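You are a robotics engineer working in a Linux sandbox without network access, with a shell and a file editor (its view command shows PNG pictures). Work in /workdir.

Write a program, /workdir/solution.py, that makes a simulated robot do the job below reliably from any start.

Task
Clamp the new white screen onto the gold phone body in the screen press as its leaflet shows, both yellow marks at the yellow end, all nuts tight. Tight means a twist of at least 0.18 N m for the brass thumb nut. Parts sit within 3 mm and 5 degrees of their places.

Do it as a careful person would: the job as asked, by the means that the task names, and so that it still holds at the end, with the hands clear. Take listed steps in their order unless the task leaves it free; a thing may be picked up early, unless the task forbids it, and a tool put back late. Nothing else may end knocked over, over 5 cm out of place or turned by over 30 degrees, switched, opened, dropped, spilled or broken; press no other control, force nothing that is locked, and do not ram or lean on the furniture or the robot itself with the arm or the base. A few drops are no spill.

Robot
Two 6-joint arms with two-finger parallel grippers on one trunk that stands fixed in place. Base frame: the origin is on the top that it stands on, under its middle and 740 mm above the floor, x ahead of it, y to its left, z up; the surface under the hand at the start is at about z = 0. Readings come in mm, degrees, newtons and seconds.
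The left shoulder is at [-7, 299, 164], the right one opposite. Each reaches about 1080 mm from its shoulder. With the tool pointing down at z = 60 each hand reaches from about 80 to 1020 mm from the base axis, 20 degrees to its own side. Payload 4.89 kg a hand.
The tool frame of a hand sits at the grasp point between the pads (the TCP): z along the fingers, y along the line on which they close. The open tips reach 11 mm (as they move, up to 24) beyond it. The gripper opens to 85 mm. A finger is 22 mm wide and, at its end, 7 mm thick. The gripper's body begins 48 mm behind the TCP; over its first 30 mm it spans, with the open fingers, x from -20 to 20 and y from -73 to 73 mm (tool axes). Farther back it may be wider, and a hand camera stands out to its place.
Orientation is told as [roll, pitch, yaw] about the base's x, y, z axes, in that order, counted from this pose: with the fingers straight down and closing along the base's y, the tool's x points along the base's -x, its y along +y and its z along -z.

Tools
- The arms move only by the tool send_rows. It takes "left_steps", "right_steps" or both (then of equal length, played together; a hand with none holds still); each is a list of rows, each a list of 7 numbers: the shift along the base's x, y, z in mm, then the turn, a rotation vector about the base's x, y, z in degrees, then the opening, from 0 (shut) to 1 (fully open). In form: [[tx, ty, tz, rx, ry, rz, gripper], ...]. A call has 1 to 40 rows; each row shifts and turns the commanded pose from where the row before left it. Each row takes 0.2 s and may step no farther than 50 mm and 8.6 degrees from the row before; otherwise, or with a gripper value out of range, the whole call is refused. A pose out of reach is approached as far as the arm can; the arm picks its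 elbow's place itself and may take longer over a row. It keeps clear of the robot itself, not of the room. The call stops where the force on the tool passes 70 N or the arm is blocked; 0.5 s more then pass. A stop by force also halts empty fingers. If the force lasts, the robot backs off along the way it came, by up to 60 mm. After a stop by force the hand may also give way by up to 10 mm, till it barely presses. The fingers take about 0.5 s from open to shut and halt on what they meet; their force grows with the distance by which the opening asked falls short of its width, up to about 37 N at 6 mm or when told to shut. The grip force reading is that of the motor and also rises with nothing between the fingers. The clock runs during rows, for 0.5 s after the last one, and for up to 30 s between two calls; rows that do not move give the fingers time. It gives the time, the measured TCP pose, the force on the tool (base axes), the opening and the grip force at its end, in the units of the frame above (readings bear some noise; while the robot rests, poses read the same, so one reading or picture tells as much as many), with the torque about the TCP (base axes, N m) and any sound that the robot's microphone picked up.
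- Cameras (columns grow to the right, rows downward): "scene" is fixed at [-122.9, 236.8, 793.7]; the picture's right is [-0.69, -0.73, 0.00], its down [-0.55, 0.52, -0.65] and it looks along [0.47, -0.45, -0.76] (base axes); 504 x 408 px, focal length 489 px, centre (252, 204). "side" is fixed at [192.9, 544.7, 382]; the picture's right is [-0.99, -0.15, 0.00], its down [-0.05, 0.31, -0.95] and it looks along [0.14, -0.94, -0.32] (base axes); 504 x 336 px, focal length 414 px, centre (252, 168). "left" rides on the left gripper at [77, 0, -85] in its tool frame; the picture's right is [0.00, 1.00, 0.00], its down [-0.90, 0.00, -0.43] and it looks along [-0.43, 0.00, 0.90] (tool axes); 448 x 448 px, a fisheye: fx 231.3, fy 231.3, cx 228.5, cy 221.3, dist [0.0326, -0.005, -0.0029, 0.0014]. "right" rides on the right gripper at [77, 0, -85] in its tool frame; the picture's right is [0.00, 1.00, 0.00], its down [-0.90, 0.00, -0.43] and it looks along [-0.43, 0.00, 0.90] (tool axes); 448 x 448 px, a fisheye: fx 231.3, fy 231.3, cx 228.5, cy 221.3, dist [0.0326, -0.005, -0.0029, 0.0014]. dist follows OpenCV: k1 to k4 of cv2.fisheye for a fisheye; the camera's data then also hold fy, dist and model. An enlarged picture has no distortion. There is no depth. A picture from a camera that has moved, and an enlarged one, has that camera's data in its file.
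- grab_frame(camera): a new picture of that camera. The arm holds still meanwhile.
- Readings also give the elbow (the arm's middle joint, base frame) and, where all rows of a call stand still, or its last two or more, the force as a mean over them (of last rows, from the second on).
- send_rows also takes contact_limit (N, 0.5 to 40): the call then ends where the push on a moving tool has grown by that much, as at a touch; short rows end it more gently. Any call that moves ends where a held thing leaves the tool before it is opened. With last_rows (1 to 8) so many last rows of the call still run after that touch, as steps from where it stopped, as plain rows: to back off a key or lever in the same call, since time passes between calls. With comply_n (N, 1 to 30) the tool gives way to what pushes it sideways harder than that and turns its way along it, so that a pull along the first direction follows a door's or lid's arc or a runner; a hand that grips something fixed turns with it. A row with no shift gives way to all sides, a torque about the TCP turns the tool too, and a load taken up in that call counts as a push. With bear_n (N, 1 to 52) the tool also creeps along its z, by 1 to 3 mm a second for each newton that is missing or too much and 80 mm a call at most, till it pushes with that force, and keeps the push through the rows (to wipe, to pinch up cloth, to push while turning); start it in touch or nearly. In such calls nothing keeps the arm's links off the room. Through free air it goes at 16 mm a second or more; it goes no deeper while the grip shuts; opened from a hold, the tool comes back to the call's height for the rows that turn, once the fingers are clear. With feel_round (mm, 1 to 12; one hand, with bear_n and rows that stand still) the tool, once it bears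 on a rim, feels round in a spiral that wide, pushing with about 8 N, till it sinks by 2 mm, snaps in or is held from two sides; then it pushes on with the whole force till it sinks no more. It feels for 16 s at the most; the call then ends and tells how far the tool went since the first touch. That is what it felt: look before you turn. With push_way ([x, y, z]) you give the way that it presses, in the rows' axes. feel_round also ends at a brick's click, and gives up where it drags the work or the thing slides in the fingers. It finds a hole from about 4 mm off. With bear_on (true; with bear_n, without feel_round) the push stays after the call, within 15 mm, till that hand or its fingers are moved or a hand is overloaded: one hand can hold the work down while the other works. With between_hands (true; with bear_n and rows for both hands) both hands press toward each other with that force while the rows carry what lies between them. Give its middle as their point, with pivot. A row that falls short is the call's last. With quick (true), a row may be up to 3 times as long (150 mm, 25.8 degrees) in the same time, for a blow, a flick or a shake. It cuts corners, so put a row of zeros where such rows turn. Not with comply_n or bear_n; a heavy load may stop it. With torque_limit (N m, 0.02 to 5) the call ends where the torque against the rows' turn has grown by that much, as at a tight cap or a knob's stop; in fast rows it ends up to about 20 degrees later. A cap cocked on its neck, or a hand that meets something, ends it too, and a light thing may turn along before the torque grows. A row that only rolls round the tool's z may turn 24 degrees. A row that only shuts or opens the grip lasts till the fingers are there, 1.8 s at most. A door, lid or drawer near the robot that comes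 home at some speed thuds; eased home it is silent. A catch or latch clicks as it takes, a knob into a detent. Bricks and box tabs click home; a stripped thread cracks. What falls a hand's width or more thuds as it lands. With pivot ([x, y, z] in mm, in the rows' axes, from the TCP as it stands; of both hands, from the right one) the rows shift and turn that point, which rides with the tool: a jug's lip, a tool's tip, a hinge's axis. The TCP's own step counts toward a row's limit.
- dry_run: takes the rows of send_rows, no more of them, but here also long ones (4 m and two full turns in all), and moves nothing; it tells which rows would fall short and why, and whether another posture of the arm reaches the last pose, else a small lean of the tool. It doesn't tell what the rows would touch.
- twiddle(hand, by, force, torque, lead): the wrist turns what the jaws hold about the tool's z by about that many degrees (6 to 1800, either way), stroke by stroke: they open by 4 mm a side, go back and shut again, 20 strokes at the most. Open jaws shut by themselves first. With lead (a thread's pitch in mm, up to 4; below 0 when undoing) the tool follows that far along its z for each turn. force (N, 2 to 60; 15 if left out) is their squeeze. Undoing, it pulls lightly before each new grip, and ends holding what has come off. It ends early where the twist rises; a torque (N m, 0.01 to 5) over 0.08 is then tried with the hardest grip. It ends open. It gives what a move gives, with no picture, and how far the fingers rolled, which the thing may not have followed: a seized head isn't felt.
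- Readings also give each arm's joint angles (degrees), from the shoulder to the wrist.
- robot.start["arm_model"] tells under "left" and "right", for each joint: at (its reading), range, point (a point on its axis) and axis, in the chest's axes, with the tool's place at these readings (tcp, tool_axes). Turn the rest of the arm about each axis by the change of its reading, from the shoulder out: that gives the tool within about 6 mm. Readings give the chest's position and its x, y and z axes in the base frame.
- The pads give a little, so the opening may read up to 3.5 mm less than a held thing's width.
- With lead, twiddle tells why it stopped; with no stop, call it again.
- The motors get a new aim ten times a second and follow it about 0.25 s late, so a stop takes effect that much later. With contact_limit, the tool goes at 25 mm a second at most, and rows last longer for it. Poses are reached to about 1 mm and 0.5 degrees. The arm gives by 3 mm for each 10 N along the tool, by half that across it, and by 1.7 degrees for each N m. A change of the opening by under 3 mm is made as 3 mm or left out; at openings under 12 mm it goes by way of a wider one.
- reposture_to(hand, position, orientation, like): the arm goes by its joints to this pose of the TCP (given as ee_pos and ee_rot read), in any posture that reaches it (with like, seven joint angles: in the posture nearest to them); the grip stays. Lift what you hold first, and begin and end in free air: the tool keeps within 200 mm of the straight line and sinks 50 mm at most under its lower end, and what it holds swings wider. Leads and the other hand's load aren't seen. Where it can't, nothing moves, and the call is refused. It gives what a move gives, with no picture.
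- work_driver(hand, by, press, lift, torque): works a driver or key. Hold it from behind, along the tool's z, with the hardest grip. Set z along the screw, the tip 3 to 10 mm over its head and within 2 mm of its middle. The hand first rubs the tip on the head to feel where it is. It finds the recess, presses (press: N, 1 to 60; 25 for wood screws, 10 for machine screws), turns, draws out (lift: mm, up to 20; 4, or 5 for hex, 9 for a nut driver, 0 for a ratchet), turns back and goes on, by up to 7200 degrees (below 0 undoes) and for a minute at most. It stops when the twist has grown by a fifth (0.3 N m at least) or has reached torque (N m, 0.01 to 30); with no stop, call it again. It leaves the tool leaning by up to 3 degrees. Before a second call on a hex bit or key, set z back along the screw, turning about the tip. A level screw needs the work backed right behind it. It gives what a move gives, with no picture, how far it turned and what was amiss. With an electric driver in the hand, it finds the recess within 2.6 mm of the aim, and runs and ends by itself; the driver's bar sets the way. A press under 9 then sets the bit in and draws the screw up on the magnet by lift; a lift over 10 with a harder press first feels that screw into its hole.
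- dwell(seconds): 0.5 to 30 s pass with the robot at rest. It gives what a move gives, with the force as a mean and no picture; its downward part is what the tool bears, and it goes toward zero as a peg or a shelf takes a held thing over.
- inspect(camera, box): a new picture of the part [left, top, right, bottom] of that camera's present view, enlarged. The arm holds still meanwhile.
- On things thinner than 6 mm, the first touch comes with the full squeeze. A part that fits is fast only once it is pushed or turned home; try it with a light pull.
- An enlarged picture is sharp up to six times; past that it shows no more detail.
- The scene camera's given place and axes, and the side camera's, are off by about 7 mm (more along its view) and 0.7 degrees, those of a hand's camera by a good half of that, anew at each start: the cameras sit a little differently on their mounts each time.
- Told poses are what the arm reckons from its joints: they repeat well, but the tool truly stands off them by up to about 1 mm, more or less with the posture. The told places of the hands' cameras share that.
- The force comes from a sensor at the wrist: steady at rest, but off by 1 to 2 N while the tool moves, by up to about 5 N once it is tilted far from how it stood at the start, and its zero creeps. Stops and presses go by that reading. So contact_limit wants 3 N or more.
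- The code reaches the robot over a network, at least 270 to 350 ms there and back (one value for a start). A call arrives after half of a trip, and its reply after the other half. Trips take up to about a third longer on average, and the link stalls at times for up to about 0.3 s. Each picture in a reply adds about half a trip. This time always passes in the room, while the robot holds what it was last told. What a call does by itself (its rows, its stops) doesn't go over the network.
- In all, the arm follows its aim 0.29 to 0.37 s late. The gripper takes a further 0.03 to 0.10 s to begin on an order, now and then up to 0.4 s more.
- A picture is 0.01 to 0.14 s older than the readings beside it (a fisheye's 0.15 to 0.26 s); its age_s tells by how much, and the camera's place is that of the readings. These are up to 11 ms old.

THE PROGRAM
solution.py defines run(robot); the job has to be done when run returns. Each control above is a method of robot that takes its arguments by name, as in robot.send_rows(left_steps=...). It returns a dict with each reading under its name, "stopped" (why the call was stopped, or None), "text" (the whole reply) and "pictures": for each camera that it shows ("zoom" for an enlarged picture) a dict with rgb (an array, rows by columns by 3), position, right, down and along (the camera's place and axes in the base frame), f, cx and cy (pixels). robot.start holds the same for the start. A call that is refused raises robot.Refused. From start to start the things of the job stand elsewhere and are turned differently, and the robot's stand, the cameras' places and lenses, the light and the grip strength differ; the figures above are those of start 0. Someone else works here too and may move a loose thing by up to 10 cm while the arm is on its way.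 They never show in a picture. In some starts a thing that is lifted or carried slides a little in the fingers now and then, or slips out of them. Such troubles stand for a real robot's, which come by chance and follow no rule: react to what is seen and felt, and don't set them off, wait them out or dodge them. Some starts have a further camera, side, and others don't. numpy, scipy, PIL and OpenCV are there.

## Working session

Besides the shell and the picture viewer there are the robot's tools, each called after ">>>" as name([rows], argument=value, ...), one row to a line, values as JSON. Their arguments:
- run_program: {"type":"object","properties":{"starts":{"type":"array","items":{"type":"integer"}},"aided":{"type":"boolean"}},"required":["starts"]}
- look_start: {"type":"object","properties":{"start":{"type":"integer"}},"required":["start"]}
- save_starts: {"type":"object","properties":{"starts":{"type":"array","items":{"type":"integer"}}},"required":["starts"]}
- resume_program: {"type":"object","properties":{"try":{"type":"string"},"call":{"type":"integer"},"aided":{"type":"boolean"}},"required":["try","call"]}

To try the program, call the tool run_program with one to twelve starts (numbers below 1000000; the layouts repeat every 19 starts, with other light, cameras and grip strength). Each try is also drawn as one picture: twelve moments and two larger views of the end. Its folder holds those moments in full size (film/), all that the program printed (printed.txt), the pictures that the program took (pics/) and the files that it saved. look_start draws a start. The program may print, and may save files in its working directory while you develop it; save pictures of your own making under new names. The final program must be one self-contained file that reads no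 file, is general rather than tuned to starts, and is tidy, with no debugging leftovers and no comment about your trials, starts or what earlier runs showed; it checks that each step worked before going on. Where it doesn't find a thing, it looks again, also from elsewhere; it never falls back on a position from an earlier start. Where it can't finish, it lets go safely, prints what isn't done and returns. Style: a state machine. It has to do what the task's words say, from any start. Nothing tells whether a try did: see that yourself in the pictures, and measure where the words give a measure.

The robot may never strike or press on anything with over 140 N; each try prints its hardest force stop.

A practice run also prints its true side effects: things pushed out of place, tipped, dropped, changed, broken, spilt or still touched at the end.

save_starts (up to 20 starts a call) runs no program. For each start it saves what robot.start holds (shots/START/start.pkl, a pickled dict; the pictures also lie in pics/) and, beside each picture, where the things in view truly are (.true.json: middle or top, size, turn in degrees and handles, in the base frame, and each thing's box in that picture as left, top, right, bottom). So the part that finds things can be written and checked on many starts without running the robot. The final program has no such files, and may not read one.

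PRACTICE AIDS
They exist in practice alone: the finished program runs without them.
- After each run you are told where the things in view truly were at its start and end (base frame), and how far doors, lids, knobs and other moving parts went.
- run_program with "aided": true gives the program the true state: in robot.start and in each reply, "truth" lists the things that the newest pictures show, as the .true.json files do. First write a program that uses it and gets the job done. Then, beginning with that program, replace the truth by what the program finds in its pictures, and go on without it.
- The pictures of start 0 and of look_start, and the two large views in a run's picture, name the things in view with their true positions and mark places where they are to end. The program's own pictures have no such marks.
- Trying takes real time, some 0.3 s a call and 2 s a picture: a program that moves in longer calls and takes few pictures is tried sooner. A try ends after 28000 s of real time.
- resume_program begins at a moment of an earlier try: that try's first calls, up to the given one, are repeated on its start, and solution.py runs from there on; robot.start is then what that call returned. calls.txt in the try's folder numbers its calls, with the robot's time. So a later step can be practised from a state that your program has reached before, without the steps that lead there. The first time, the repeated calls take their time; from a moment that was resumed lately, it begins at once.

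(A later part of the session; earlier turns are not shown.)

```bash
cd /workdir && ls && wc -l src/*.py && cat mk.sh && cat runs/017_start1/notes.txt | cut -c1-200 | head -250
```

```text
__pycache__
main.py
mk.sh
pics
runs
shots
solution.py
src
start0
tools
   13 src/10_head.py
   53 src/20_geom.py
  134 src/25_things.py
  188 src/30_arm.py
   57 src/40_view.py
  148 src/50_see.py
   89 src/60_plan.py
  481 src/70_job.py
 1163 total
#!/bin/bash
# mk.sh [experiment.py] : builds solution.py
cd /workdir
cat src/*.py > main.py
if [ -n "$1" ]; then cat main.py tools/rec.py "$1" > solution.py; else cp main.py solution.py; fi
python3 -m py_compile solution.py && date
seen nut:0.92 plate:0.92 screen:0.92 nut:0.91 body:0.90 nut:0.90 buffer:0.89 buffer:0.89 press:0.88 nut:0.86 buffer:0.83 buffer:0.77 screen:0.73 nut:0.71 nut:0.71 nut:0.70 screen:0.69 nut:0.68 screen:
press 0.87 7 [356.32, -39.77, 0.0, 0.0, 0.0, 0.06] 0.78 [-0.04, -0.83, -0.87, -0.15, -0.05, -0.45]
find_press: the press is not to be seen
seen nut:0.95 body:0.92 screen:0.91 nut:0.91 nut:0.91 buffer:0.90 buffer:0.88 nut:0.87 plate:0.86 buffer:0.82 buffer:0.81 screen:0.72 nut:0.72 nut:0.72 nut:0.70 nut:0.69 screen:0.68 screen:0.66 body:0
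press 0.89 7 [356.17, -39.77, 0.0, 0.0, 0.0, 0.3] 0.95 [-0.89, -0.21, -0.66, -0.01, 0.17, -0.65]
== lay_body call 62 t 141.5
examine gold phone body 0.92 [200.23, -83.82, -0.38, 0.38, -0.27, -19.15] 0.95 1.0
  look gold phone body [-0.44, -0.69, 1.37, -0.36, 0.55, 0.01] 1.0
  take gold phone body [199.4, -84.3, 23.3, 0.1, 0.1, -19.3] [0.2, -0.05, 0.14, -0.1, -0.1, 0.17] w 58.0 15.8 [-0.5, -0.2, -0.4]
  look gold phone body [-0.3, -0.1, -0.29, 0.09, -0.05, -0.04] 1.0
  lowered [-0.4, 0.05, 0.59, 0.0, 0.33, -0.06] [-0.4, 0.7, 0.3]
  look gold phone body [-0.03, -0.14, 0.47, 0.47, 0.09, -0.1] 1.0
== lay_screen call 86 t 187.2
examine new white screen 0.91 [258.72, -292.06, 11.6, -0.32, -0.36, 1.44] 1.0 1.0
  look new white screen [0.32, 0.14, 0.75, 0.2, 0.18, 0.08] 1.0
  take new white screen [259.0, -291.9, 34.7, -0.2, 8.1, 1.6] [-0.37, -0.01, -0.26, 0.2, -0.1, -0.08] w 54.9 15.6 [-1.2, -0.4, -0.3]
  look new white screen [0.02, -0.11, 0.55, -0.06, 0.03, 0.01] 1.0
  screen at [0.35, -0.04, 2.4, -0.09, -0.15, 0.0] [-0.1, 0.1, -1.0]
  look new white screen [0.38, 0.04, -0.39, -0.19, -0.73, -0.02] 0.89
  look new white screen [0.08, -0.22, -0.26, -0.14, -0.66, -0.26] 0.9
== lay_plate call 118 t 248.2
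examine red pressure plate 0.86 [436.83, -237.66, 0.18, 0.08, 0.2, 84.81] 0.93 0.97
  look red pressure plate [-0.27, 0.85, -0.2, -0.13, -0.24, -0.03] 1.0
  take red pressure plate [435.9, -237.7, 35.8, 0.2, 0.2, -4.9] [0.04, -0.16, -0.16, -0.2, -0.2, -0.33] w 28.0 16.0 [0.2, 0.1, -1.2]
  look red pressure plate [0.02, 0.31, 0.11, -0.02, -0.22, -0.02] 0.88
  lowered [-0.37, -0.11, 0.19, 0.07, 0.03, 0.16] [0.0, -0.5, -4.3]
  look red pressure plate [-0.3, -0.05, -0.08, 0.05, -0.04, 0.15] 0.85
== put_buffer call 150 t 310.1
examine orange buffer 0.9 [324.2, -206.02, 2.26, 0.0, 0.0, 35.0] 0.88 1.0
  look orange buffer [-0.35, 0.37, -2.06, -0.08, 0.21, -0.0] 1.0
  take orange buffer [323.5, -205.9, 26.5, 0.1, 0.1, 19.9] [0.24, 0.03, 0.4, -0.1, -0.1, 0.1] w 16.0 16.9 [-0.5, -0.7, -1.4]
  look orange buffer [-0.14, 0.07, 0.22, 0.4, 0.12, -0.0] 0.97
  lowered [0.34, 0.08, 0.32, 0.13, -0.1, 0.1] [0.3, 0.8, 0.0]
  look orange buffer [0.48, 0.44, -0.07, -0.06, 0.06, -0.0] 0.88
== put_buffer call 179 t 361.4
examine orange buffer 0.88 [397.19, -343.03, 1.19, 0.0, 0.0, -5.0] 0.7 1.0
  look orange buffer [-0.52, -0.24, -1.09, -0.1, 0.02, 0.0] 1.0
  take orange buffer [396.6, -343.2, 26.8, -0.2, 0.0, -4.8] [0.06, -0.0, 0.0, 0.2, 0.0, -0.2] w 16.0 18.1 [0.2, -0.1, -0.6]
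  look orange buffer [-0.09, -0.21, 0.43, -0.28, 0.16, 0.0] 0.74
  lowered [0.27, 0.41, 4.83, -0.27, -0.12, -0.1] [-0.5, -0.2, -0.8]
  felt [0.47, 0.41, -0.57, -0.27, -0.22, -0.1] [-1.1, -0.3, 0.3] stopped in row 2 (right hand): it sank and bears again, or is held from two sides; the commanded pose is now the measured one
  look orange buffer [0.55, 0.09, 0.47, -0.49, 0.03, -0.0] 0.9
== put_buffer call 209 t 416.7
examine orange buffer 0.82 [155.58, -311.19, 0.3, 0.0, 0.0, 35.0] 0.65 1.0
  look orange buffer [-0.71, 0.24, -0.47, -0.02, 0.24, -0.0] 1.0
  take orange buffer [158.2, -308.8, 29.1, 0.0, 30.3, 35.3] [0.24, -0.09, -0.31, 0.0, -0.3, -0.3] w 15.7 17.6 [-0.1, -0.1, -1.1]
  look orange buffer [-0.93, 0.1, 0.94, -0.17, 2.65, -0.0] 0.93
  lowered [-0.0, -0.08, 0.76, -0.0, -0.01, 0.01] [-0.6, -1.2, -1.5]
  look orange buffer [0.2, -0.38, 0.01, -0.63, 0.01, 0.0] 0.88
== put_buffer call 245 t 478.0
examine orange buffer 0.81 [425.88, -128.38, 0.53, 0.0, 0.0, 35.0] 0.7 1.0
  look orange buffer [-0.51, -0.06, -0.47, -0.29, 0.11, 0.0] 1.0
  take orange buffer [425.2, -128.5, 26.6, 0.2, 0.1, 80.4] [0.28, -0.14, 0.16, -0.2, -0.1, -0.4] w 15.7 15.9 [-0.3, -0.3, -1.2]
  look orange buffer [-0.18, 0.3, 0.11, 0.05, 0.42, 0.0] 0.92
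  lowered [0.35, 0.59, 0.37, 0.01, -0.06, 0.2] [-0.7, 0.1, -0.4]
  look orange buffer [0.41, 0.64, 0.25, -0.11, 0.08, -0.0] 0.9
== start_nut call 275 t 531.5
examine brass thumb nut 0.95 [379.7, -452.33, -0.78, 0.0, 0.0, -5.0] 0.87 0.88
  look brass thumb nut [-0.67, 0.2, 0.85, -0.12, 0.07, -0.0] 0.95
  take brass thumb nut [379.1, -452.0, 26.8, -0.1, 0.1, -35.0] [-0.02, -0.04, -0.33, 0.1, -0.1, -0.0] w 23.5 16.3 [-1.4, -0.9, -1.5]
  look brass thumb nut [-0.17, -0.06, 0.41, -0.28, 0.5, 0.0] 1.0
  lowered [0.05, -0.21, 6.38, -0.14, -0.1, 0.1] [0.0, -3.3, -2.3]
  twiddle [405.9, 5.9, 80.2, 0.8, -0.3, 30.2] 360.0 [-0.4, -0.9, -1.8] None
== run_nut_down call 306 t 613.4
  twiddle [405.6, 5.7, 77.1, 0.1, 0.8, -109.6] 1040.0 [-0.6, -0.6, -2.1] None
  look brass thumb nut [-0.27, -0.27, -0.04, 0.32, -0.13, 0.0] 0.99
  twiddle [406.0, 6.2, 74.2, 0.7, -0.7, 35.8] 739.0 [-0.7, -1.8, -2.1] the twist at the wrist rose to the torque asked for
  look brass thumb nut [0.24, -0.04, 0.73, -0.13, 0.01, -0.0] 0.98
== start_nut call 312 t 749.4
examine brass thumb nut 0.91 [318.6, -371.1, 2.03, 0.0, 0.0, -5.0] 0.94 1.0
  look brass thumb nut [0.24, -0.28, -1.56, -0.07, 0.0, -0.0] 0.96
  take brass thumb nut [318.8, -371.2, 26.5, 0.0, -0.1, -19.8] [0.02, -0.18, 0.36, 0.0, 0.1, -0.2] w 25.2 16.0 [-0.8, -1.2, -2.0]
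  look brass thumb nut [-0.68, 0.19, 0.1, -0.45, 0.38, -0.0] 1.0
  lowered [-0.2, 0.06, 6.66, -0.0, 0.24, 0.01] [-0.9, -0.9, -1.2]
  twiddle [306.1, -86.3, 79.5, 0.6, -0.5, 30.9] 360.0 [0.2, -1.1, -1.8] None
== run_nut_down call 341 t 827.3
  twiddle [305.9, -86.3, 75.9, -0.3, 0.5, -118.9] 1050.0 [-0.9, -0.4, -1.4] None
  look brass thumb nut [0.35, 1.48, 2.97, 1.31, -1.26, -0.0] 0.87
  twiddle [305.8, -86.6, 73.4, 1.2, -0.7, 48.5] 721.0 [-0.5, -0.9, -2.5] the twist at the wrist rose to the torque asked for
  look brass thumb nut [-0.21, 0.28, 1.81, -0.09, -0.05, -0.0] 0.98
== start_nut call 347 t 965.4
examine brass thumb nut 0.91 [247.76, -448.61, 0.98, 0.0, 0.0, -45.0] 0.66 1.0
  look brass thumb nut [-0.78, -0.06, -0.98, -0.08, 0.1, -0.0] 0.95
  take brass thumb nut [247.8, -448.3, 28.6, 0.2, 15.2, -14.9] [-0.23, 0.1, -0.17, -0.2, -0.2, -0.1] w 23.5 17.7 [-0.9, -0.5, -2.9]
  look brass thumb nut [0.17, -0.04, 0.02, -0.07, -0.54, -0.0] 0.97
  staged [-0.21, 0.13, 0.13, 0.24, 0.1, 0.0]
  look brass thumb nut [-0.41, 0.16, 0.02, 0.09, -0.09, -0.0] 0.98
  take brass thumb nut [217.0, -123.9, 26.6, -0.1, -0.1, 32.1] [-0.16, -0.19, -0.18, 0.1, 0.1, -0.1] w 23.5 16.1 [-0.4, -0.7, -1.1]
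  look brass thumb nut [-0.08, -0.17, 0.37, -0.62, -0.29, 0.0] 1.0
  lowered [-0.31, 0.02, 6.38, -0.45, 0.03, -0.1] [-2.0, -2.9, -2.4]
  twiddle [406.0, -85.9, 79.6, 0.7, -0.1, 30.6] 360.0 [-1.3, -1.5, -1.6] None
== run_nut_down call 385 t 1062.8
  twiddle [405.9, -86.3, 76.5, -0.4, 0.6, -118.6] 1050.0 [-1.5, -1.7, -2.0] None
  look brass thumb nut [-0.18, 0.52, 1.7, 1.06, -0.66, 0.0] 0.94
  twiddle [405.7, -86.4, 74.9, 0.9, 0.1, 27.1] 739.0 [-1.4, -1.7, -2.0] the twist at the wrist rose to the torque asked for
  look brass thumb nut [-0.1, -0.41, -0.22, -0.11, -0.06, 0.0] 0.98
== start_nut call 391 t 1199.7
examine brass thumb nut 0.87 [460.99, -389.72, 2.43, 0.0, 0.0, -5.0] 0.77 0.99
  look brass thumb nut [0.03, -0.04, -2.19, -0.0, 0.13, 0.0] 0.95
  take brass thumb nut [460.6, -389.9, 26.3, 0.2, -0.4, -20.1] [0.45, 0.14, 0.34, -0.2, 0.4, 0.1] w 24.9 16.2 [-0.7, -1.3, -1.7]
  look brass thumb nut [-0.01, -0.33, 0.23, 0.06, -0.14, -0.0] 1.0
  lowered [0.02, 0.28, 6.47, -0.14, 0.01, 0.0] [-0.7, -0.9, -3.6]
  twiddle [305.5, 5.8, 79.4, 0.1, -0.6, 45.4] 360.0 [-1.3, -1.0, -1.5] None
== run_nut_down call 416 t 1272.2
  twiddle [305.7, 6.6, 77.4, 0.7, 0.6, -104.5] 1050.0 [-1.5, -0.7, -1.8] None
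  look brass thumb nut [-0.25, 0.07, -0.34, 0.23, -0.07, -0.0] 0.99
  twiddle [305.6, 6.1, 75.0, -0.3, -1.4, 57.4] 721.0 [-1.1, -1.1, -2.0] the twist at the wrist rose to the torque asked for
  look brass thumb nut [0.02, 0.28, -0.02, -0.16, -0.08, -0.0] 0.99
== tighten call 422 t 1406.7
  twiddle [406.0, 6.2, 74.9, 0.0, -0.3, 6.3] 17.0 [-0.7, -1.3, -1.8] the twist at the wrist rose to the torque asked for
  twiddle [305.3, -86.2, 74.8, -0.1, 0.0, 20.8] 52.0 [-1.2, -1.2, -1.1] the twist at the wrist rose to the torque asked for
  twiddle [406.2, -85.6, 75.2, 0.0, -0.2, -0.3] 17.0 [-0.8, -1.3, -0.7] the twist at the wrist rose to the torque asked for
  twiddle [306.0, 6.0, 75.4, 0.0, 0.0, 28.8] 52.0 [-1.3, -0.8, -1.4] the twist at the wrist rose to the torque asked for
  twiddle [406.0, 6.6, 74.7, 0.0, 0.1, 43.7] 40.0 [-1.2, -1.5, -1.3] the twist at the wrist rose to the torque asked for
  twiddle [306.2, -85.7, 75.2, -0.1, 0.0, 14.3] 17.0 [-1.0, -1.7, -1.0] the twist at the wrist rose to the torque asked for
  twiddle [406.4, -85.3, 74.6, 0.0, -0.2, 40.6] 40.0 [-1.6, -0.9, -1.4] the twist at the wrist rose to the torque asked for
  twiddle [306.0, 6.1, 75.1, 0.1, -0.2, 22.0] 17.0 [-1.5, -1.3, -1.2] the twist at the wrist rose to the torque asked for
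  twiddle [405.6, 6.1, 74.9, 0.0, -0.1, 43.5] 43.0 [-0.6, -1.2, -1.3] the twist at the wrist rose to the torque asked for
  twiddle [305.8, -85.7, 74.4, -0.1, 0.0, 12.8] 17.0 [-1.2, -1.1, -1.2] the twist at the wrist rose to the torque asked for
  twiddle [406.3, -85.4, 74.8, 0.0, -0.1, 40.5] 40.0 [-0.6, -0.9, -1.4] the twist at the wrist rose to the torque asked for
  twiddle [305.9, 6.1, 74.8, 0.0, 0.1, 20.1] 20.0 [-1.2, -1.1, -1.4] the twist at the wrist rose to the torque asked for
  twiddle [405.7, 6.2, 74.6, 0.0, -0.3, 43.3] 49.0 [-1.4, -0.6, -1.5] the twist at the wrist rose to the torque asked for
  twiddle [306.0, -86.0, 74.8, 0.0, 0.1, 12.3] 17.0 [-1.5, -1.7, -2.0] the twist at the wrist rose to the torque asked for
  twiddle [406.2, -85.6, 74.9, -0.1, -0.2, 40.1] 41.0 [-1.5, -1.8, -0.4] the twist at the wrist rose to the torque asked for
  twiddle [305.8, 6.2, 74.7, 0.0, -0.2, 19.4] 18.0 [-1.9, -1.6, -1.5] the twist at the wrist rose to the torque asked for
== review call 563 t 1851.0
  look red pressure plate [-0.41, -0.02, -0.01, 0.16, 0.1, 0.2] 0.5
  look red pressure plate [-0.58, -0.22, 0.03, 0.05, 0.12, 0.18] 0.48
  look red pressure plate [-0.58, 0.05, -0.19, 0.33, -0.31, 0.09] 0.49
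Not sure: a red pressure plate does not seem to sit in its place.
  look brass thumb nut [-0.6, -1.48, 2.46, -2.05, 2.04, 0.0] 0.98
Not sure: a brass thumb nut does not seem to sit in its place.
  look brass thumb nut [-0.32, -0.05, 0.44, -0.36, 0.01, 0.0] 0.9
  look brass thumb nut [-1.28, -1.32, 3.46, -0.79, 1.46, -0.0] 0.95
Not sure: a brass thumb nut does not seem to sit in its place.
  look brass thumb nut [-0.21, 0.19, 0.49, -0.36, 0.16, 0.0] 0.94
The screen is clamped.
```

```bash
cd /workdir && cat src/10_head.py src/20_geom.py src/25_things.py
```

```text
"""Clamps the screen onto the phone body in the screen press.

The leaflet's order is: body, screen, pressure plate, four buffers, four thumb nuts.
Lengths are in mm, angles in degrees, forces in N. A pose is the vector
[x, y, z, roll, pitch, yaw]; a frame is a 4 x 4 matrix.
"""
import itertools

import cv2
import numpy as np
from scipy.optimize import least_squares
from scipy.spatial.transform import Rotation


# ---------------------------------------------------------------- geometry

UP = np.array([0.0, 0.0, 1.0, 0.0, 0.0, 0.0])


class Trouble(Exception):
    """A step did not work out."""


def wrap(angle):
    return (angle + 180.0) % 360.0 - 180.0


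def heading(vector):
    return float(np.degrees(np.arctan2(vector[1], vector[0])))


def direction(angle):
    return np.array([np.cos(np.radians(angle)), np.sin(np.radians(angle))])


def frame(pose):
    matrix = np.eye(4)
    matrix[:3, :3] = Rotation.from_euler("xyz", pose[3:], degrees=True).as_matrix()
    matrix[:3, 3] = pose[:3]
    return matrix


def pose_of(matrix):
    angles = Rotation.from_matrix(matrix[:3, :3]).as_euler("xyz", degrees=True)
    return np.r_[matrix[:3, 3], angles]


def flat(x, y, z=0.0, yaw=0.0):
    return frame([x, y, z, 0.0, 0.0, yaw])


def yaw_of(matrix):
    return heading(matrix[:2, 0])


def tilt_of(matrix):
    return float(np.degrees(np.arccos(np.clip(matrix[2, 2], -1.0, 1.0))))


def moved(matrix, points):
    return np.asarray(points, float) @ matrix[:3, :3].T + matrix[:3, 3]


def inverse(matrix):
    return np.linalg.inv(matrix)


# ---------------------------------------------------------------- the things of the job

class Shape:
    """A level rectangle with rounded corners; a disc if the rounding is as large as it can be."""

    def __init__(self, half_x, half_y, rounding=0.0, x=0.0, y=0.0):
        self.half = np.array([half_x, half_y])
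        self.rounding = rounding
        self.middle = np.array([x, y])

    def distance(self, points):
        """Distance from the outline, below 0 inside."""
        over = np.abs(points[..., :2] - self.middle) - self.half + self.rounding
        return np.linalg.norm(np.maximum(over, 0.0), axis=-1) + np.minimum(over.max(-1), 0.0) - self.rounding

    def outline(self):
        """Points on the straight sides (of a disc: all round) and the outward normals there."""
        if self.rounding >= self.half.max():
            normals = direction(np.linspace(0.0, 360.0, 24 if self.rounding < 6.0 else 60, endpoint=False)).T
            return self.middle + self.rounding * normals, normals
        points, normals = [], []
        for axis, sign in itertools.product((0, 1), (-1.0, 1.0)):
            normal, along = sign * np.eye(2)[axis], np.eye(2)[1 - axis]
            span = self.half[1 - axis] - self.rounding - 1.2
            for offset in np.linspace(-span, span, int(0.8 * span) + 2):
                points.append(self.middle + self.half[axis] * normal + offset * along)
                normals.append(normal)
        return np.array(points), np.array(normals)


def disc(radius, x=0.0, y=0.0):
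    return Shape(radius, radius, radius, x, y)


class Edge:
    """An outline at height z, inside which the picture has more of the tone than outside (None: another colour).

    With a foot, the outline is that of a block of one colour: where the camera
    sees the block's wall, the edge in the picture lies at the height of the foot.
    """

    def __init__(self, shape, z, tone, foot=None):
        points, normals = shape.outline()
        self.points = np.c_[points, np.full(len(points), z)]
        self.normals = np.c_[normals, np.zeros(len(points))]
        self.tone = tone
        self.foot = z if foot is None else foot


class Kind:
    """What a thing looks like and how it is held.

    Its frame lies in the middle of its underside, x toward the yellow end. `face` is the height
    of what the camera sees, `blocks` are the outlines and heights of what stands in a hand's way,
    `width` is what the fingers hold and `tips` how high their ends stay.
    """

    def __init__(self, name, shape, face, paint, edges, symmetry=360.0, rests_at=0.0, blocks=None,
                 width=None, tips=1.5):
        self.name = name
        self.shape = shape
        self.face = face
        self.paint = paint
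        self.edges = edges
        self.symmetry = symmetry
        self.rests_at = rests_at
        self.blocks = blocks or [(shape, face + 1.0)]
        self.width = width or 2.0 * shape.half[1]
        self.tips = tips
        self.radius = float(np.linalg.norm(shape.half - shape.rounding) + shape.rounding)

    def corners(self, margin=0.0):
        x, y = self.shape.half + margin
        return np.array([[sx * x, sy * y, self.face] for sx in (-1, 1) for sy in (-1, 1)])


LIGHT, DARK = (0.33, 0.33, 0.33), (-0.33, -0.33, -0.33)
YELLOW, RED, GREEN = (0.3, 0.7, -1.0), (1.0, -0.5, -0.5), (-1.0, 1.0, 0.0)
NOT_WARM, NOT_RED = (-1.0, 0.0, 1.0), (-1.0, 0.5, 0.5)
GROUND_RGB, MARK_RGB, HOLE_RGB = (105, 120, 135), (220, 182, 60), (35, 35, 38)

BED_TOP = 14.0
RIB_TOP = 17.0
STUD_TOP = 57.0
THREAD_PITCH = 1.0
STUDS = np.array([[50.0, 46.0], [-50.0, -46.0], [50.0, -46.0], [-50.0, 46.0]])

BED = Shape(85.0, 64.5, 5.0)
RIBS = [Shape(2.45, 14.9, 0.8, x=x) for x in (-64.1, 64.1)] + [Shape(14.9, 2.45, 0.8, y=y) for y in (-32.1, 32.1)]
LABEL = Shape(7.0, 30.0, 0.3, x=76.55)
PRESS = Kind(
    "screen press", BED, BED_TOP,
    [(BED, (135, 135, 142)), (LABEL, (200, 168, 58)), *((rib, (60, 58, 58)) for rib in RIBS)],
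    [Edge(LABEL, BED_TOP + 0.2, YELLOW), *(Edge(rib, RIB_TOP - 0.7, DARK, foot=BED_TOP + 0.7) for rib in RIBS)],
    blocks=[(BED, BED_TOP), *((disc(7.0, *stud), STUD_TOP) for stud in STUDS)])

MARK = Shape(4.7, 13.8, 0.5, x=52.55)
CASE, INSIDE = Shape(61.0, 29.0, 8.0), Shape(58.3, 26.25, 4.0)
BATTERY, STRIP = Shape(31.7, 22.2, 0.5, x=-11.35), Shape(3.6, 16.75, 0.3, x=-51.45)
BODY = Kind(
    "gold phone body", CASE, 6.2,
    [(CASE, (225, 200, 160)), (INSIDE, (90, 88, 92)), (Shape(14.0, 25.0, x=38.0), (120, 118, 115)),
     (BATTERY, (64, 62, 60)), (STRIP, (75, 120, 85)), (MARK, MARK_RGB)],
    [Edge(INSIDE, 6.2, DARK), Edge(BATTERY, 6.2, DARK), Edge(STRIP, 6.2, GREEN), Edge(MARK, 6.2, YELLOW)],
    tips=3.3)

GLASS, DISPLAY = Shape(59.4, 27.35, 7.0), Shape(44.25, 24.35)
SCREEN = Kind(
    "new white screen", GLASS, 3.0,
    [(GLASS, (235, 232, 225)), (DISPLAY, (70, 70, 72)), (MARK, MARK_RGB)],
    [Edge(GLASS, 3.0, LIGHT), Edge(DISPLAY, 3.0, DARK), Edge(MARK, 3.0, YELLOW)],
    rests_at=13.0, tips=0.8)

REST = Kind("screen rest", Shape(55.0, 20.0), 13.0, [], [])

SHEET, KNOB, HOLES = Shape(63.9, 57.9), disc(14.0), [disc(3.88, *stud) for stud in STUDS]
PLATE = Kind(
    "red pressure plate", SHEET, 9.0,
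    [(SHEET, (165, 65, 62)), (KNOB, (85, 62, 60)), *((hole, HOLE_RGB) for hole in HOLES)],
    [Edge(SHEET, 9.0, RED), *(Edge(hole, 9.0, NOT_RED) for hole in HOLES)],
    symmetry=180.0, blocks=[(SHEET, 9.0), (KNOB, 33.0)], width=28.0, tips=12.0)

BUFFER = Kind(
    "orange buffer", disc(8.0), 16.0,
    [(disc(8.0), (205, 105, 58)), (disc(3.5), (70, 42, 35))],
    [Edge(disc(8.0), 16.0, None), Edge(disc(3.5), 16.0, NOT_WARM)], symmetry=0.0, tips=2.5)

NUT = Kind(
    "brass thumb nut", disc(12.5), 14.0,
    [(disc(12.5), (180, 140, 62)), (disc(3.2), HOLE_RGB)],
    [Edge(disc(12.75), 13.8, None), Edge(disc(3.27), 13.8, NOT_WARM)], symmetry=0.0, tips=2.5)

PARTS = (BODY, SCREEN, PLATE, BUFFER, NUT)
```

```bash
cd /workdir && cat src/30_arm.py src/40_view.py src/50_see.py
```

```text
# ---------------------------------------------------------------- arms

FULL_OPENING = 85.0
WRIST_LENGTH = 242.0
WRIST_OFFSET = 134.0
WRIST_LINK = 100.0
SHOULDER_HEIGHT = 164.0
ARM_REACH = 805.0
NEAREST_WRIST = 252.0
ROLL_LIMIT = 168.0
RING = 350.0
CARRY_HEIGHT = 115.0
ABOVE_ALL = 310.0


class Arm:
    """One arm with its gripper and hand camera. Poses are those of the TCP."""

    def __init__(self, robot, name):
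        self.robot = robot
        self.name = name
        self.side = 1.0 if name == "right" else -1.0
        self.base = np.array(robot.start["arm_model"][name]["point"][0][:2], float)
        self.read(robot.start)
        self.lens = robot.start["pictures"][name]
        told = np.array([self.lens[key] for key in ("right", "down", "along", "position")], float).T
        self.told_mount = inverse(frame(self.pose)) @ np.r_[told, [[0.0, 0.0, 0.0, 1.0]]]
        self.mount_error = np.zeros(6)
        self.aim = self.pose.copy()
        self.opening = FULL_OPENING

    def read(self, reply):
        self.reply = reply
        self.stopped = reply["stopped"]
        self.pose = self.unwound(np.r_[reply[self.name + "_ee_pos"], reply[self.name + "_ee_rot"]])
        self.force = np.array(reply[self.name + "_ft_force"], float)
        self.torque = np.array(reply[self.name + "_wrist_torque"], float)
        self.width = float(reply[self.name + "_width"])

    def wrist(self, pose):
        return moved(frame(pose), [0.0, 0.0, WRIST_LENGTH])

    def posture(self, pose):
        """Heading of the arm, the wrist's radius, the arm's stretch and the last joint's angle."""
        wrist = self.wrist(pose)
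        radius = np.linalg.norm(wrist[:2] - self.base)
        swing = heading(wrist[:2] - self.base)
        swing -= self.side * np.degrees(np.arcsin(min(1.0, WRIST_OFFSET / max(radius, 1.0))))
        axes = frame(pose)[:3, :3]
        across = np.r_[direction(swing + 90.0), 0.0]
        link = np.cross(across, axes[:, 2])
        link /= np.linalg.norm(link)
        inner = wrist - WRIST_LINK * link - np.r_[self.base, SHOULDER_HEIGHT]
        stretch = np.hypot(inner[:2] @ direction(swing), inner[2])
        roll = np.degrees(np.arctan2(np.cross(link, axes[:, 0]) @ axes[:, 2], link @ axes[:, 0]))
        return swing, radius, stretch, roll

    def unwound(self, pose):
        """The same pose, with the yaw that the last joint can turn to."""
        swing, _, _, roll = self.posture(pose)
        pose = np.array(pose, float)
        pose[5] = swing + roll + wrap(pose[5] - swing - roll)
        return pose

    def may_reach(self, pose):
        swing, radius, stretch, roll = self.posture(pose)
        return radius > NEAREST_WRIST and stretch < ARM_REACH and abs(roll) < ROLL_LIMIT and abs(swing) < 168.0

    def route(self, start, goal, height):
        """Waypoints up to the height, over to the goal and down; long ways lead round a ring near the column."""
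        start, goal = self.unwound(start), self.unwound(goal)
        first, last = start.copy(), goal.copy()
        first[2], last[2] = max(start[2], height), max(goal[2], height)
        ends = [self.wrist(pose)[:2] - self.base for pose in (first, last)]
        angles = [heading(end) for end in ends]
        radii = [np.linalg.norm(end) for end in ends]
        if height < ABOVE_ALL:
            radii = np.minimum(radii, RING)
        count = int(abs(angles[1] - angles[0]) // 15.0) + 1
        points = [first]
        for share in np.arange(count + 1) / count if count > 1 else []:
            pose = first + share * (last - first)
            radius = radii[0] + share * (radii[1] - radii[0])
            wrist = self.base + radius * direction(angles[0] + share * (angles[1] - angles[0]))
            pose[:2] += wrist - self.wrist(pose)[:2]
            points.append(pose)
        return points + [last, goal]

    def rows(self, points, step, turn):
        rows, before = [], self.aim
        for point in points:
            point = self.unwound(point)
            span = point - before
            count = int(np.ceil(max(np.linalg.norm(span[:3]) / step, np.linalg.norm(span[3:]) / turn) - 1e-6))
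            poses = [before + span * k / count for k in range(count + 1)] if count else []
            for a, b in zip(poses, poses[1:]):
                spin = Rotation.from_matrix(frame(b)[:3, :3] @ frame(a)[:3, :3].T).as_rotvec(degrees=True)
                rows.append([*map(float, b[:3] - a[:3]), *map(float, spin), self.opening / FULL_OPENING])
            before = point
        return rows

    def still(self, count):
        return [[0.0] * 6 + [self.opening / FULL_OPENING]] * count

    def can_follow(self, points):
        rows = self.rows(points, 2000.0, 60.0)
        try:
            return not rows or "fall short" not in self.robot.dry_run(**{self.name + "_steps": rows})["text"]
        except self.robot.Refused:
            return False

    def send(self, rows, **options):
        self.read(self.robot.send_rows(**{self.name + "_steps": rows}, **options))

    def follow(self, points, step=35.0, **options):
        """Moves through the points; tells whether the last one was reached without a stop."""
        rows = self.rows(points, step, 8.0) + self.still(1)
        for first in range(0, len(rows), 40):
            self.send(rows[first:first + 40], **options)
            if self.stopped:
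                break
        goal = self.unwound(points[-1])
        miss = np.inf if self.stopped else np.abs(self.pose - goal).max()
        self.aim = goal if miss < 2.0 else self.pose.copy()
        return miss < 6.0

    def go(self, points, step=35.0):
        if not self.follow(points, step):
            raise Trouble(f"the {self.name} arm did not arrive ({self.stopped})")

    def travel(self, goal, height=CARRY_HEIGHT):
        self.go(self.route(self.aim, goal, height))

    def settle(self, goal, lever=0.0):
        """Goes to a pose more closely than one move does. `lever` is the size of what the hand holds."""
        goal = self.unwound(goal)
        self.go([goal], step=10.0)
        bias = np.zeros(6)
        for attempt in range(10):
            miss = goal - self.pose
            off = np.linalg.norm(np.r_[miss[:2], 0.7 * miss[2], lever * np.radians(miss[5])])
            if off < 0.3 + 0.03 * attempt:
                break
            bias += 0.6 * miss * [1.0, 1.0, 1.0, 0.0, 0.0, 1.0]
            self.go([goal + bias + np.r_[0.0, 0.0, 0.0, 0.15 * direction(137.0 * attempt), 0.0]])
        self.aim -= bias

    def lower(self, depth, limit=5.0, step=1.0):
        """Goes straight down until it touches something; tells whether it did."""
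        self.follow([self.aim - depth * UP], step, contact_limit=limit)
        return bool(self.stopped)

    def work(self, tool, **options):
        """Calls a control that moves the arm in its own way."""
        self.read(tool(**options))
        self.aim = self.pose.copy()

    def set_opening(self, opening, rows=2):
        self.opening = float(np.clip(opening, 0.0, FULL_OPENING))
        self.send(self.still(rows))

    def grips(self):
        """Tells whether something keeps the fingers from closing as far as they were told to."""
        return self.width > self.opening + 1.5

    def mount(self):
        return self.told_mount @ frame(self.mount_error)

    def view(self):
        return View(self.robot.grab_frame(camera=self.name)["pictures"][self.name], self)

    def zoom(self, points):
        """An enlarged picture that holds these points."""
        pixels = project(self.lens, moved(inverse(frame(self.pose) @ self.mount()), points))
        size = self.lens["rgb"].shape[0]
        low, high = np.clip(pixels.min(0), 0, size), np.clip(pixels.max(0), 0, size)
        side = int(np.clip((high - low).max(), size / 6.0, 0.75 * size))
        left, top = (int(v) for v in np.clip((low + high - side) / 2.0, 0, size - side))
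        reply = self.robot.inspect(camera=self.name, box=[left, top, left + side, top + side])
        return View(reply["pictures"]["zoom"], self)


def tip_depth(opening):
    """How far the fingertips reach beyond the TCP."""
    return float(np.interp(opening, [0.0, 16.0, 25.0, 40.0, 55.0, 70.0, 85.0],
                           [23.9, 24.2, 23.9, 22.7, 19.9, 16.2, 11.3]))


# ---------------------------------------------------------------- pictures

def project(lens, points):
    """Pixels of points that are given in the camera's frame."""
    if lens.get("model") != "fisheye":
        plane = points[..., :2] / np.maximum(points[..., 2:], 1e-3)
    else:
        radius = np.maximum(np.hypot(points[..., 0], points[..., 1]), 1e-9)
        angle = np.minimum(np.arctan2(radius, points[..., 2]), 1.5)
        bent = angle * np.polyval([*lens["dist"][::-1], 1.0], angle ** 2)
        plane = points[..., :2] * (bent / radius)[..., None]
    return plane * [lens["f"], lens.get("fy", lens["f"])] + [lens["cx"] - 0.5, lens["cy"] - 0.5]


def tones(rgb):
    """Brightness, warmth (red over blue) and redness (red over green), all logarithmic."""
    logs = np.log(np.asarray(rgb, np.float32) + 14.0)
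    return np.stack([logs.mean(-1), logs[..., 0] - logs[..., 2], logs[..., 0] - logs[..., 1]], -1)


class View:
    """A picture of a hand camera, with the pose of the hand that took it."""

    def __init__(self, picture, arm):
        self.lens = picture
        self.arm = arm
        self.rgb = np.asarray(picture["rgb"], np.float32)
        self.hand = frame(arm.pose)
        self.opening = arm.width

    def camera(self):
        return self.hand @ self.arm.mount()

    def pixels(self, points):
        return project(self.lens, moved(inverse(self.camera()), points))

    def holds(self, pixels, margin=1.0):
        size = np.array(self.rgb.shape[1::-1])
        inside = np.all((pixels >= margin) & (pixels <= size - 1 - margin), -1)
        if self.lens.get("model") == "fisheye":
            inside &= np.linalg.norm(pixels - [self.lens["cx"], self.lens["cy"]], axis=-1) < 1.08 * self.lens["f"]
        return inside

    def sample(self, pixels, image=None):
        pixels = pixels.astype(np.float32)
        image = self.rgb if image is None else image
        return cv2.remap(image, pixels[..., 0], pixels[..., 1], cv2.INTER_LINEAR, borderMode=cv2.BORDER_REPLICATE)

    def from_above(self, place, half, grain):
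        """The picture as it falls on the xy plane of a frame: colours, where they are valid, and the points."""
        xs, ys = (np.arange(-int(h / grain), int(h / grain) + 1) * grain for h in half)
        points = moved(place, np.stack([*np.meshgrid(xs, ys), np.zeros((len(ys), len(xs)))], -1))
        pixels = self.pixels(points)
        spread = 0.4 * grain * self.lens["f"] / np.linalg.norm(place[:3, 3] - self.camera()[:3, 3])
        return self.sample(pixels, cv2.GaussianBlur(self.rgb, (0, 0), max(spread, 0.3))), self.holds(pixels), points


# ---------------------------------------------------------------- finding and measuring

def template(kind, yaw, grain):
    """The tones of a thing seen from above, and the weight of each pixel."""
    border = 5.0
    count = int((kind.radius + border) / grain) + 1
    axis = np.arange(-count, count + 1) * grain
    points = np.stack(np.meshgrid(axis, axis), -1) @ flat(0.0, 0.0, yaw=yaw)[:2, :2]
    rgb = np.full(points.shape[:2] + (3,), GROUND_RGB, np.float32)
    for shape, colour in kind.paint:
        rgb += np.clip(0.5 - shape.distance(points) / grain, 0.0, 1.0)[..., None] * (colour - rgb)
    outside = kind.shape.distance(points)
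    weight = np.where(outside < 0.0, 1.0, 1.0 if kind.symmetry == 0.0 else 0.4) * (outside < border)
    return tones(cv2.GaussianBlur(rgb, (0, 0), 0.7)), (weight / weight.sum()).astype(np.float32)


def search(view, kind, around, span, grain, yaws=None, least=0.45):
    """Places within a span round a frame where the picture looks like the thing: (score, frame), best first."""
    if yaws is None:
        yaws = np.arange(0.0, kind.symmetry, 6.0) if kind.symmetry else [0.0]
    half = span + kind.radius + 5.0
    rgb, valid, points = view.from_above(around @ flat(0.0, 0.0, kind.face), (half, half), grain)
    if not valid.any():
        return []
    emphasis = np.float32([0.6 if kind.symmetry == 0.0 else 1.0, 1.0, 1.4])
    image, valid = tones(rgb) * emphasis, valid.astype(np.float32)
    layers = np.dstack([image, (image ** 2).sum(-1)])
    best, best_yaw = np.full(valid.shape, -1.0), np.zeros(valid.shape)
    for yaw in yaws:
        pattern, weight = template(kind, yaw, grain)
        pattern = pattern * emphasis
        pattern -= (pattern * weight[..., None]).sum((0, 1))
        shared = sum(cv2.filter2D(image[..., c], -1, pattern[..., c] * weight) for c in range(3))
        means = cv2.filter2D(layers, -1, weight)
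        spread = means[..., 3] - (means[..., :3] ** 2).sum(-1) + ((pattern ** 2).sum(-1) * weight).sum()
        score = 2.0 * shared / spread * (cv2.filter2D(valid, -1, weight) > 0.85)
        best_yaw[score > best] = yaw
        best = np.maximum(best, score)
    best[np.abs(moved(inverse(around), points)[..., :2]).max(-1) > span] = -1.0
    found = []
    while best.max() > least and len(found) < 30:
        at = np.unravel_index(best.argmax(), best.shape)
        place = around @ flat(*moved(inverse(around), points[at])[:2], yaw=best_yaw[at])
        found.append((float(best[at]), place))
        best[np.linalg.norm(points - points[at], axis=-1) < 1.6 * kind.shape.half.min()] = -1.0
    return found


def hidden_by_fingers(view, points):
    """Tells for each point whether a finger stands between it and the camera."""
    to_hand = inverse(view.hand)
    eye = moved(to_hand, view.camera()[:3, 3])
    rays = moved(to_hand, points) - eye
    rays[np.abs(rays) < 1e-9] = 1e-9
    inner, hidden = view.opening / 2.0, np.zeros(len(points), bool)
    low, high = np.array([-12.5, inner - 1.5, -tip_depth(view.opening) - 1.0]), np.array([12.5, inner + 16.0, 60.0])
    for mirror in ([1.0, 1.0, 1.0], [1.0, -1.0, 1.0]):
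        shares = np.sort([(low * mirror - eye) / rays, (high * mirror - eye) / rays], axis=0)
        hidden |= shares[0].max(-1) < np.minimum(shares[1].min(-1), 1.0)
    return hidden


def trace(view, kind, place, reach):
    """Looks up to `reach` mm across each edge of the thing for that edge in the picture.

    Gives the model's points, the pixels found for them, the edges' normals in
    the picture scaled to mm, and how many points should have been in sight.
    """
    eye = moved(inverse(place), view.camera()[:3, 3])
    parts, expected = [], 0
    for edge in kind.edges:
        points = edge.points.copy()
        points[((eye - points) * edge.normals).sum(1) > 0.0, 2] = edge.foot
        world = moved(place, points)
        pixels = view.pixels(world)
        along = view.pixels(moved(place, points + 0.1 * np.cross(edge.normals, [0.0, 0.0, 1.0]))) - pixels
        along /= np.linalg.norm(along, axis=1, keepdims=True)
        outward = view.pixels(moved(place, points + 0.1 * edge.normals)) - pixels
        across = along[:, ::-1] * [1.0, -1.0]
        scale = (outward * across).sum(1) / 0.1
        across, scale = across * np.sign(scale)[:, None], np.abs(scale)
        seen = view.holds(pixels, 4.0) & ~hidden_by_fingers(view, world)
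        if not seen.any():
            continue
        expected += seen.sum()
        width = max(2.0, reach * np.median(scale[seen]))
        steps = np.arange(-int(2.0 * width) - 6, int(2.0 * width) + 7) * 0.5
        lines = pixels[:, None] + steps[None, :, None] * across[:, None]
        profile = sum(view.sample(lines + k * along[:, None]) for k in (-2, -1, 0, 1, 2)) / 5.0
        fall = -2.0 * np.gradient(cv2.GaussianBlur(profile, (7, 1), 1.2), axis=1)
        fall = fall @ edge.tone if edge.tone else 0.7 * np.linalg.norm(fall, axis=-1)
        peak = 6 + (fall * np.exp(-0.5 * (steps / width) ** 2))[:, 6:-6].argmax(1)
        each = np.arange(len(points))
        for _ in range(3):
            peak = peak - 1 + np.stack([fall[each, peak + k] for k in (-1, 0, 1)], 1).argmax(1)
        before, top, after = (fall[each, peak + k] for k in (-1, 0, 1))
        shift = steps[peak] + 0.25 * (before - after) / np.minimum(before - 2.0 * top + after, -1e-6)
        good = seen & (top > max(2.5, 0.25 * np.median(top[seen]))) & (top >= before) & (top >= after)
        parts.append((points[good], (pixels + shift[:, None] * across)[good], (across / scale[:, None])[good]))
    if not parts:
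        return np.zeros((0, 3)), np.zeros((0, 2)), np.zeros((0, 2)), 0
    return (*(np.concatenate(column) for column in zip(*parts)), expected)


def measure(views, kind, place, freedom, reaches=(2.5, 1.2, 0.6, 0.4), mount_of=None):
    """Fits the thing's edges to the pictures. Gives its frame and the share of its edges that agree.

    `freedom` tells how far each of the six numbers of its pose may be off. With `mount_of`,
    the way in which that arm's camera sits on its mount is fitted too.
    """
    slack = np.r_[freedom, [8.0] * 3 + [1.0] * 3 if mount_of else []]
    free = slack > 0.0
    values = np.r_[np.zeros(6), mount_of.mount_error if mount_of else []]
    lift = flat(0.0, 0.0, kind.face)

    def apply(guess):
        values[free] = guess
        if mount_of:
            mount_of.mount_error = values[6:].copy()
        return place @ lift @ frame(values[:6]) @ inverse(lift)

    def misses(guess, traces):
        where = apply(guess)
        return np.concatenate([((view.pixels(moved(where, points)) - pixels) * normals).sum(1)
                               for view, (points, pixels, normals, _) in zip(views, traces)])

    for reach in reaches:
        traces = [trace(view, kind, apply(values[free]), reach) for view in views]
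        if sum(len(found[0]) for found in traces) < 16:
            return place, 0.0
        soft = reach / 4.0
        fit = least_squares(lambda guess: np.r_[misses(guess, traces), 0.3 * soft * guess / slack[free]],
                            values[free], loss="cauchy", f_scale=soft, max_nfev=25)
        apply(fit.x)
    agree = (np.abs(misses(fit.x, traces)) < 0.35).sum()
    return apply(fit.x), float(agree / sum(found[3] for found in traces))



def crossing(rays):
    """The point that is nearest to all rays, each given by two of its points."""
    matrix, vector = np.zeros((3, 3)), np.zeros(3)
    for start, through in rays:
        way = (through - start) / np.linalg.norm(through - start)
        across = np.eye(3) - np.outer(way, way)
        matrix, vector = matrix + across, vector + across @ start
    return np.linalg.solve(matrix, vector)
```

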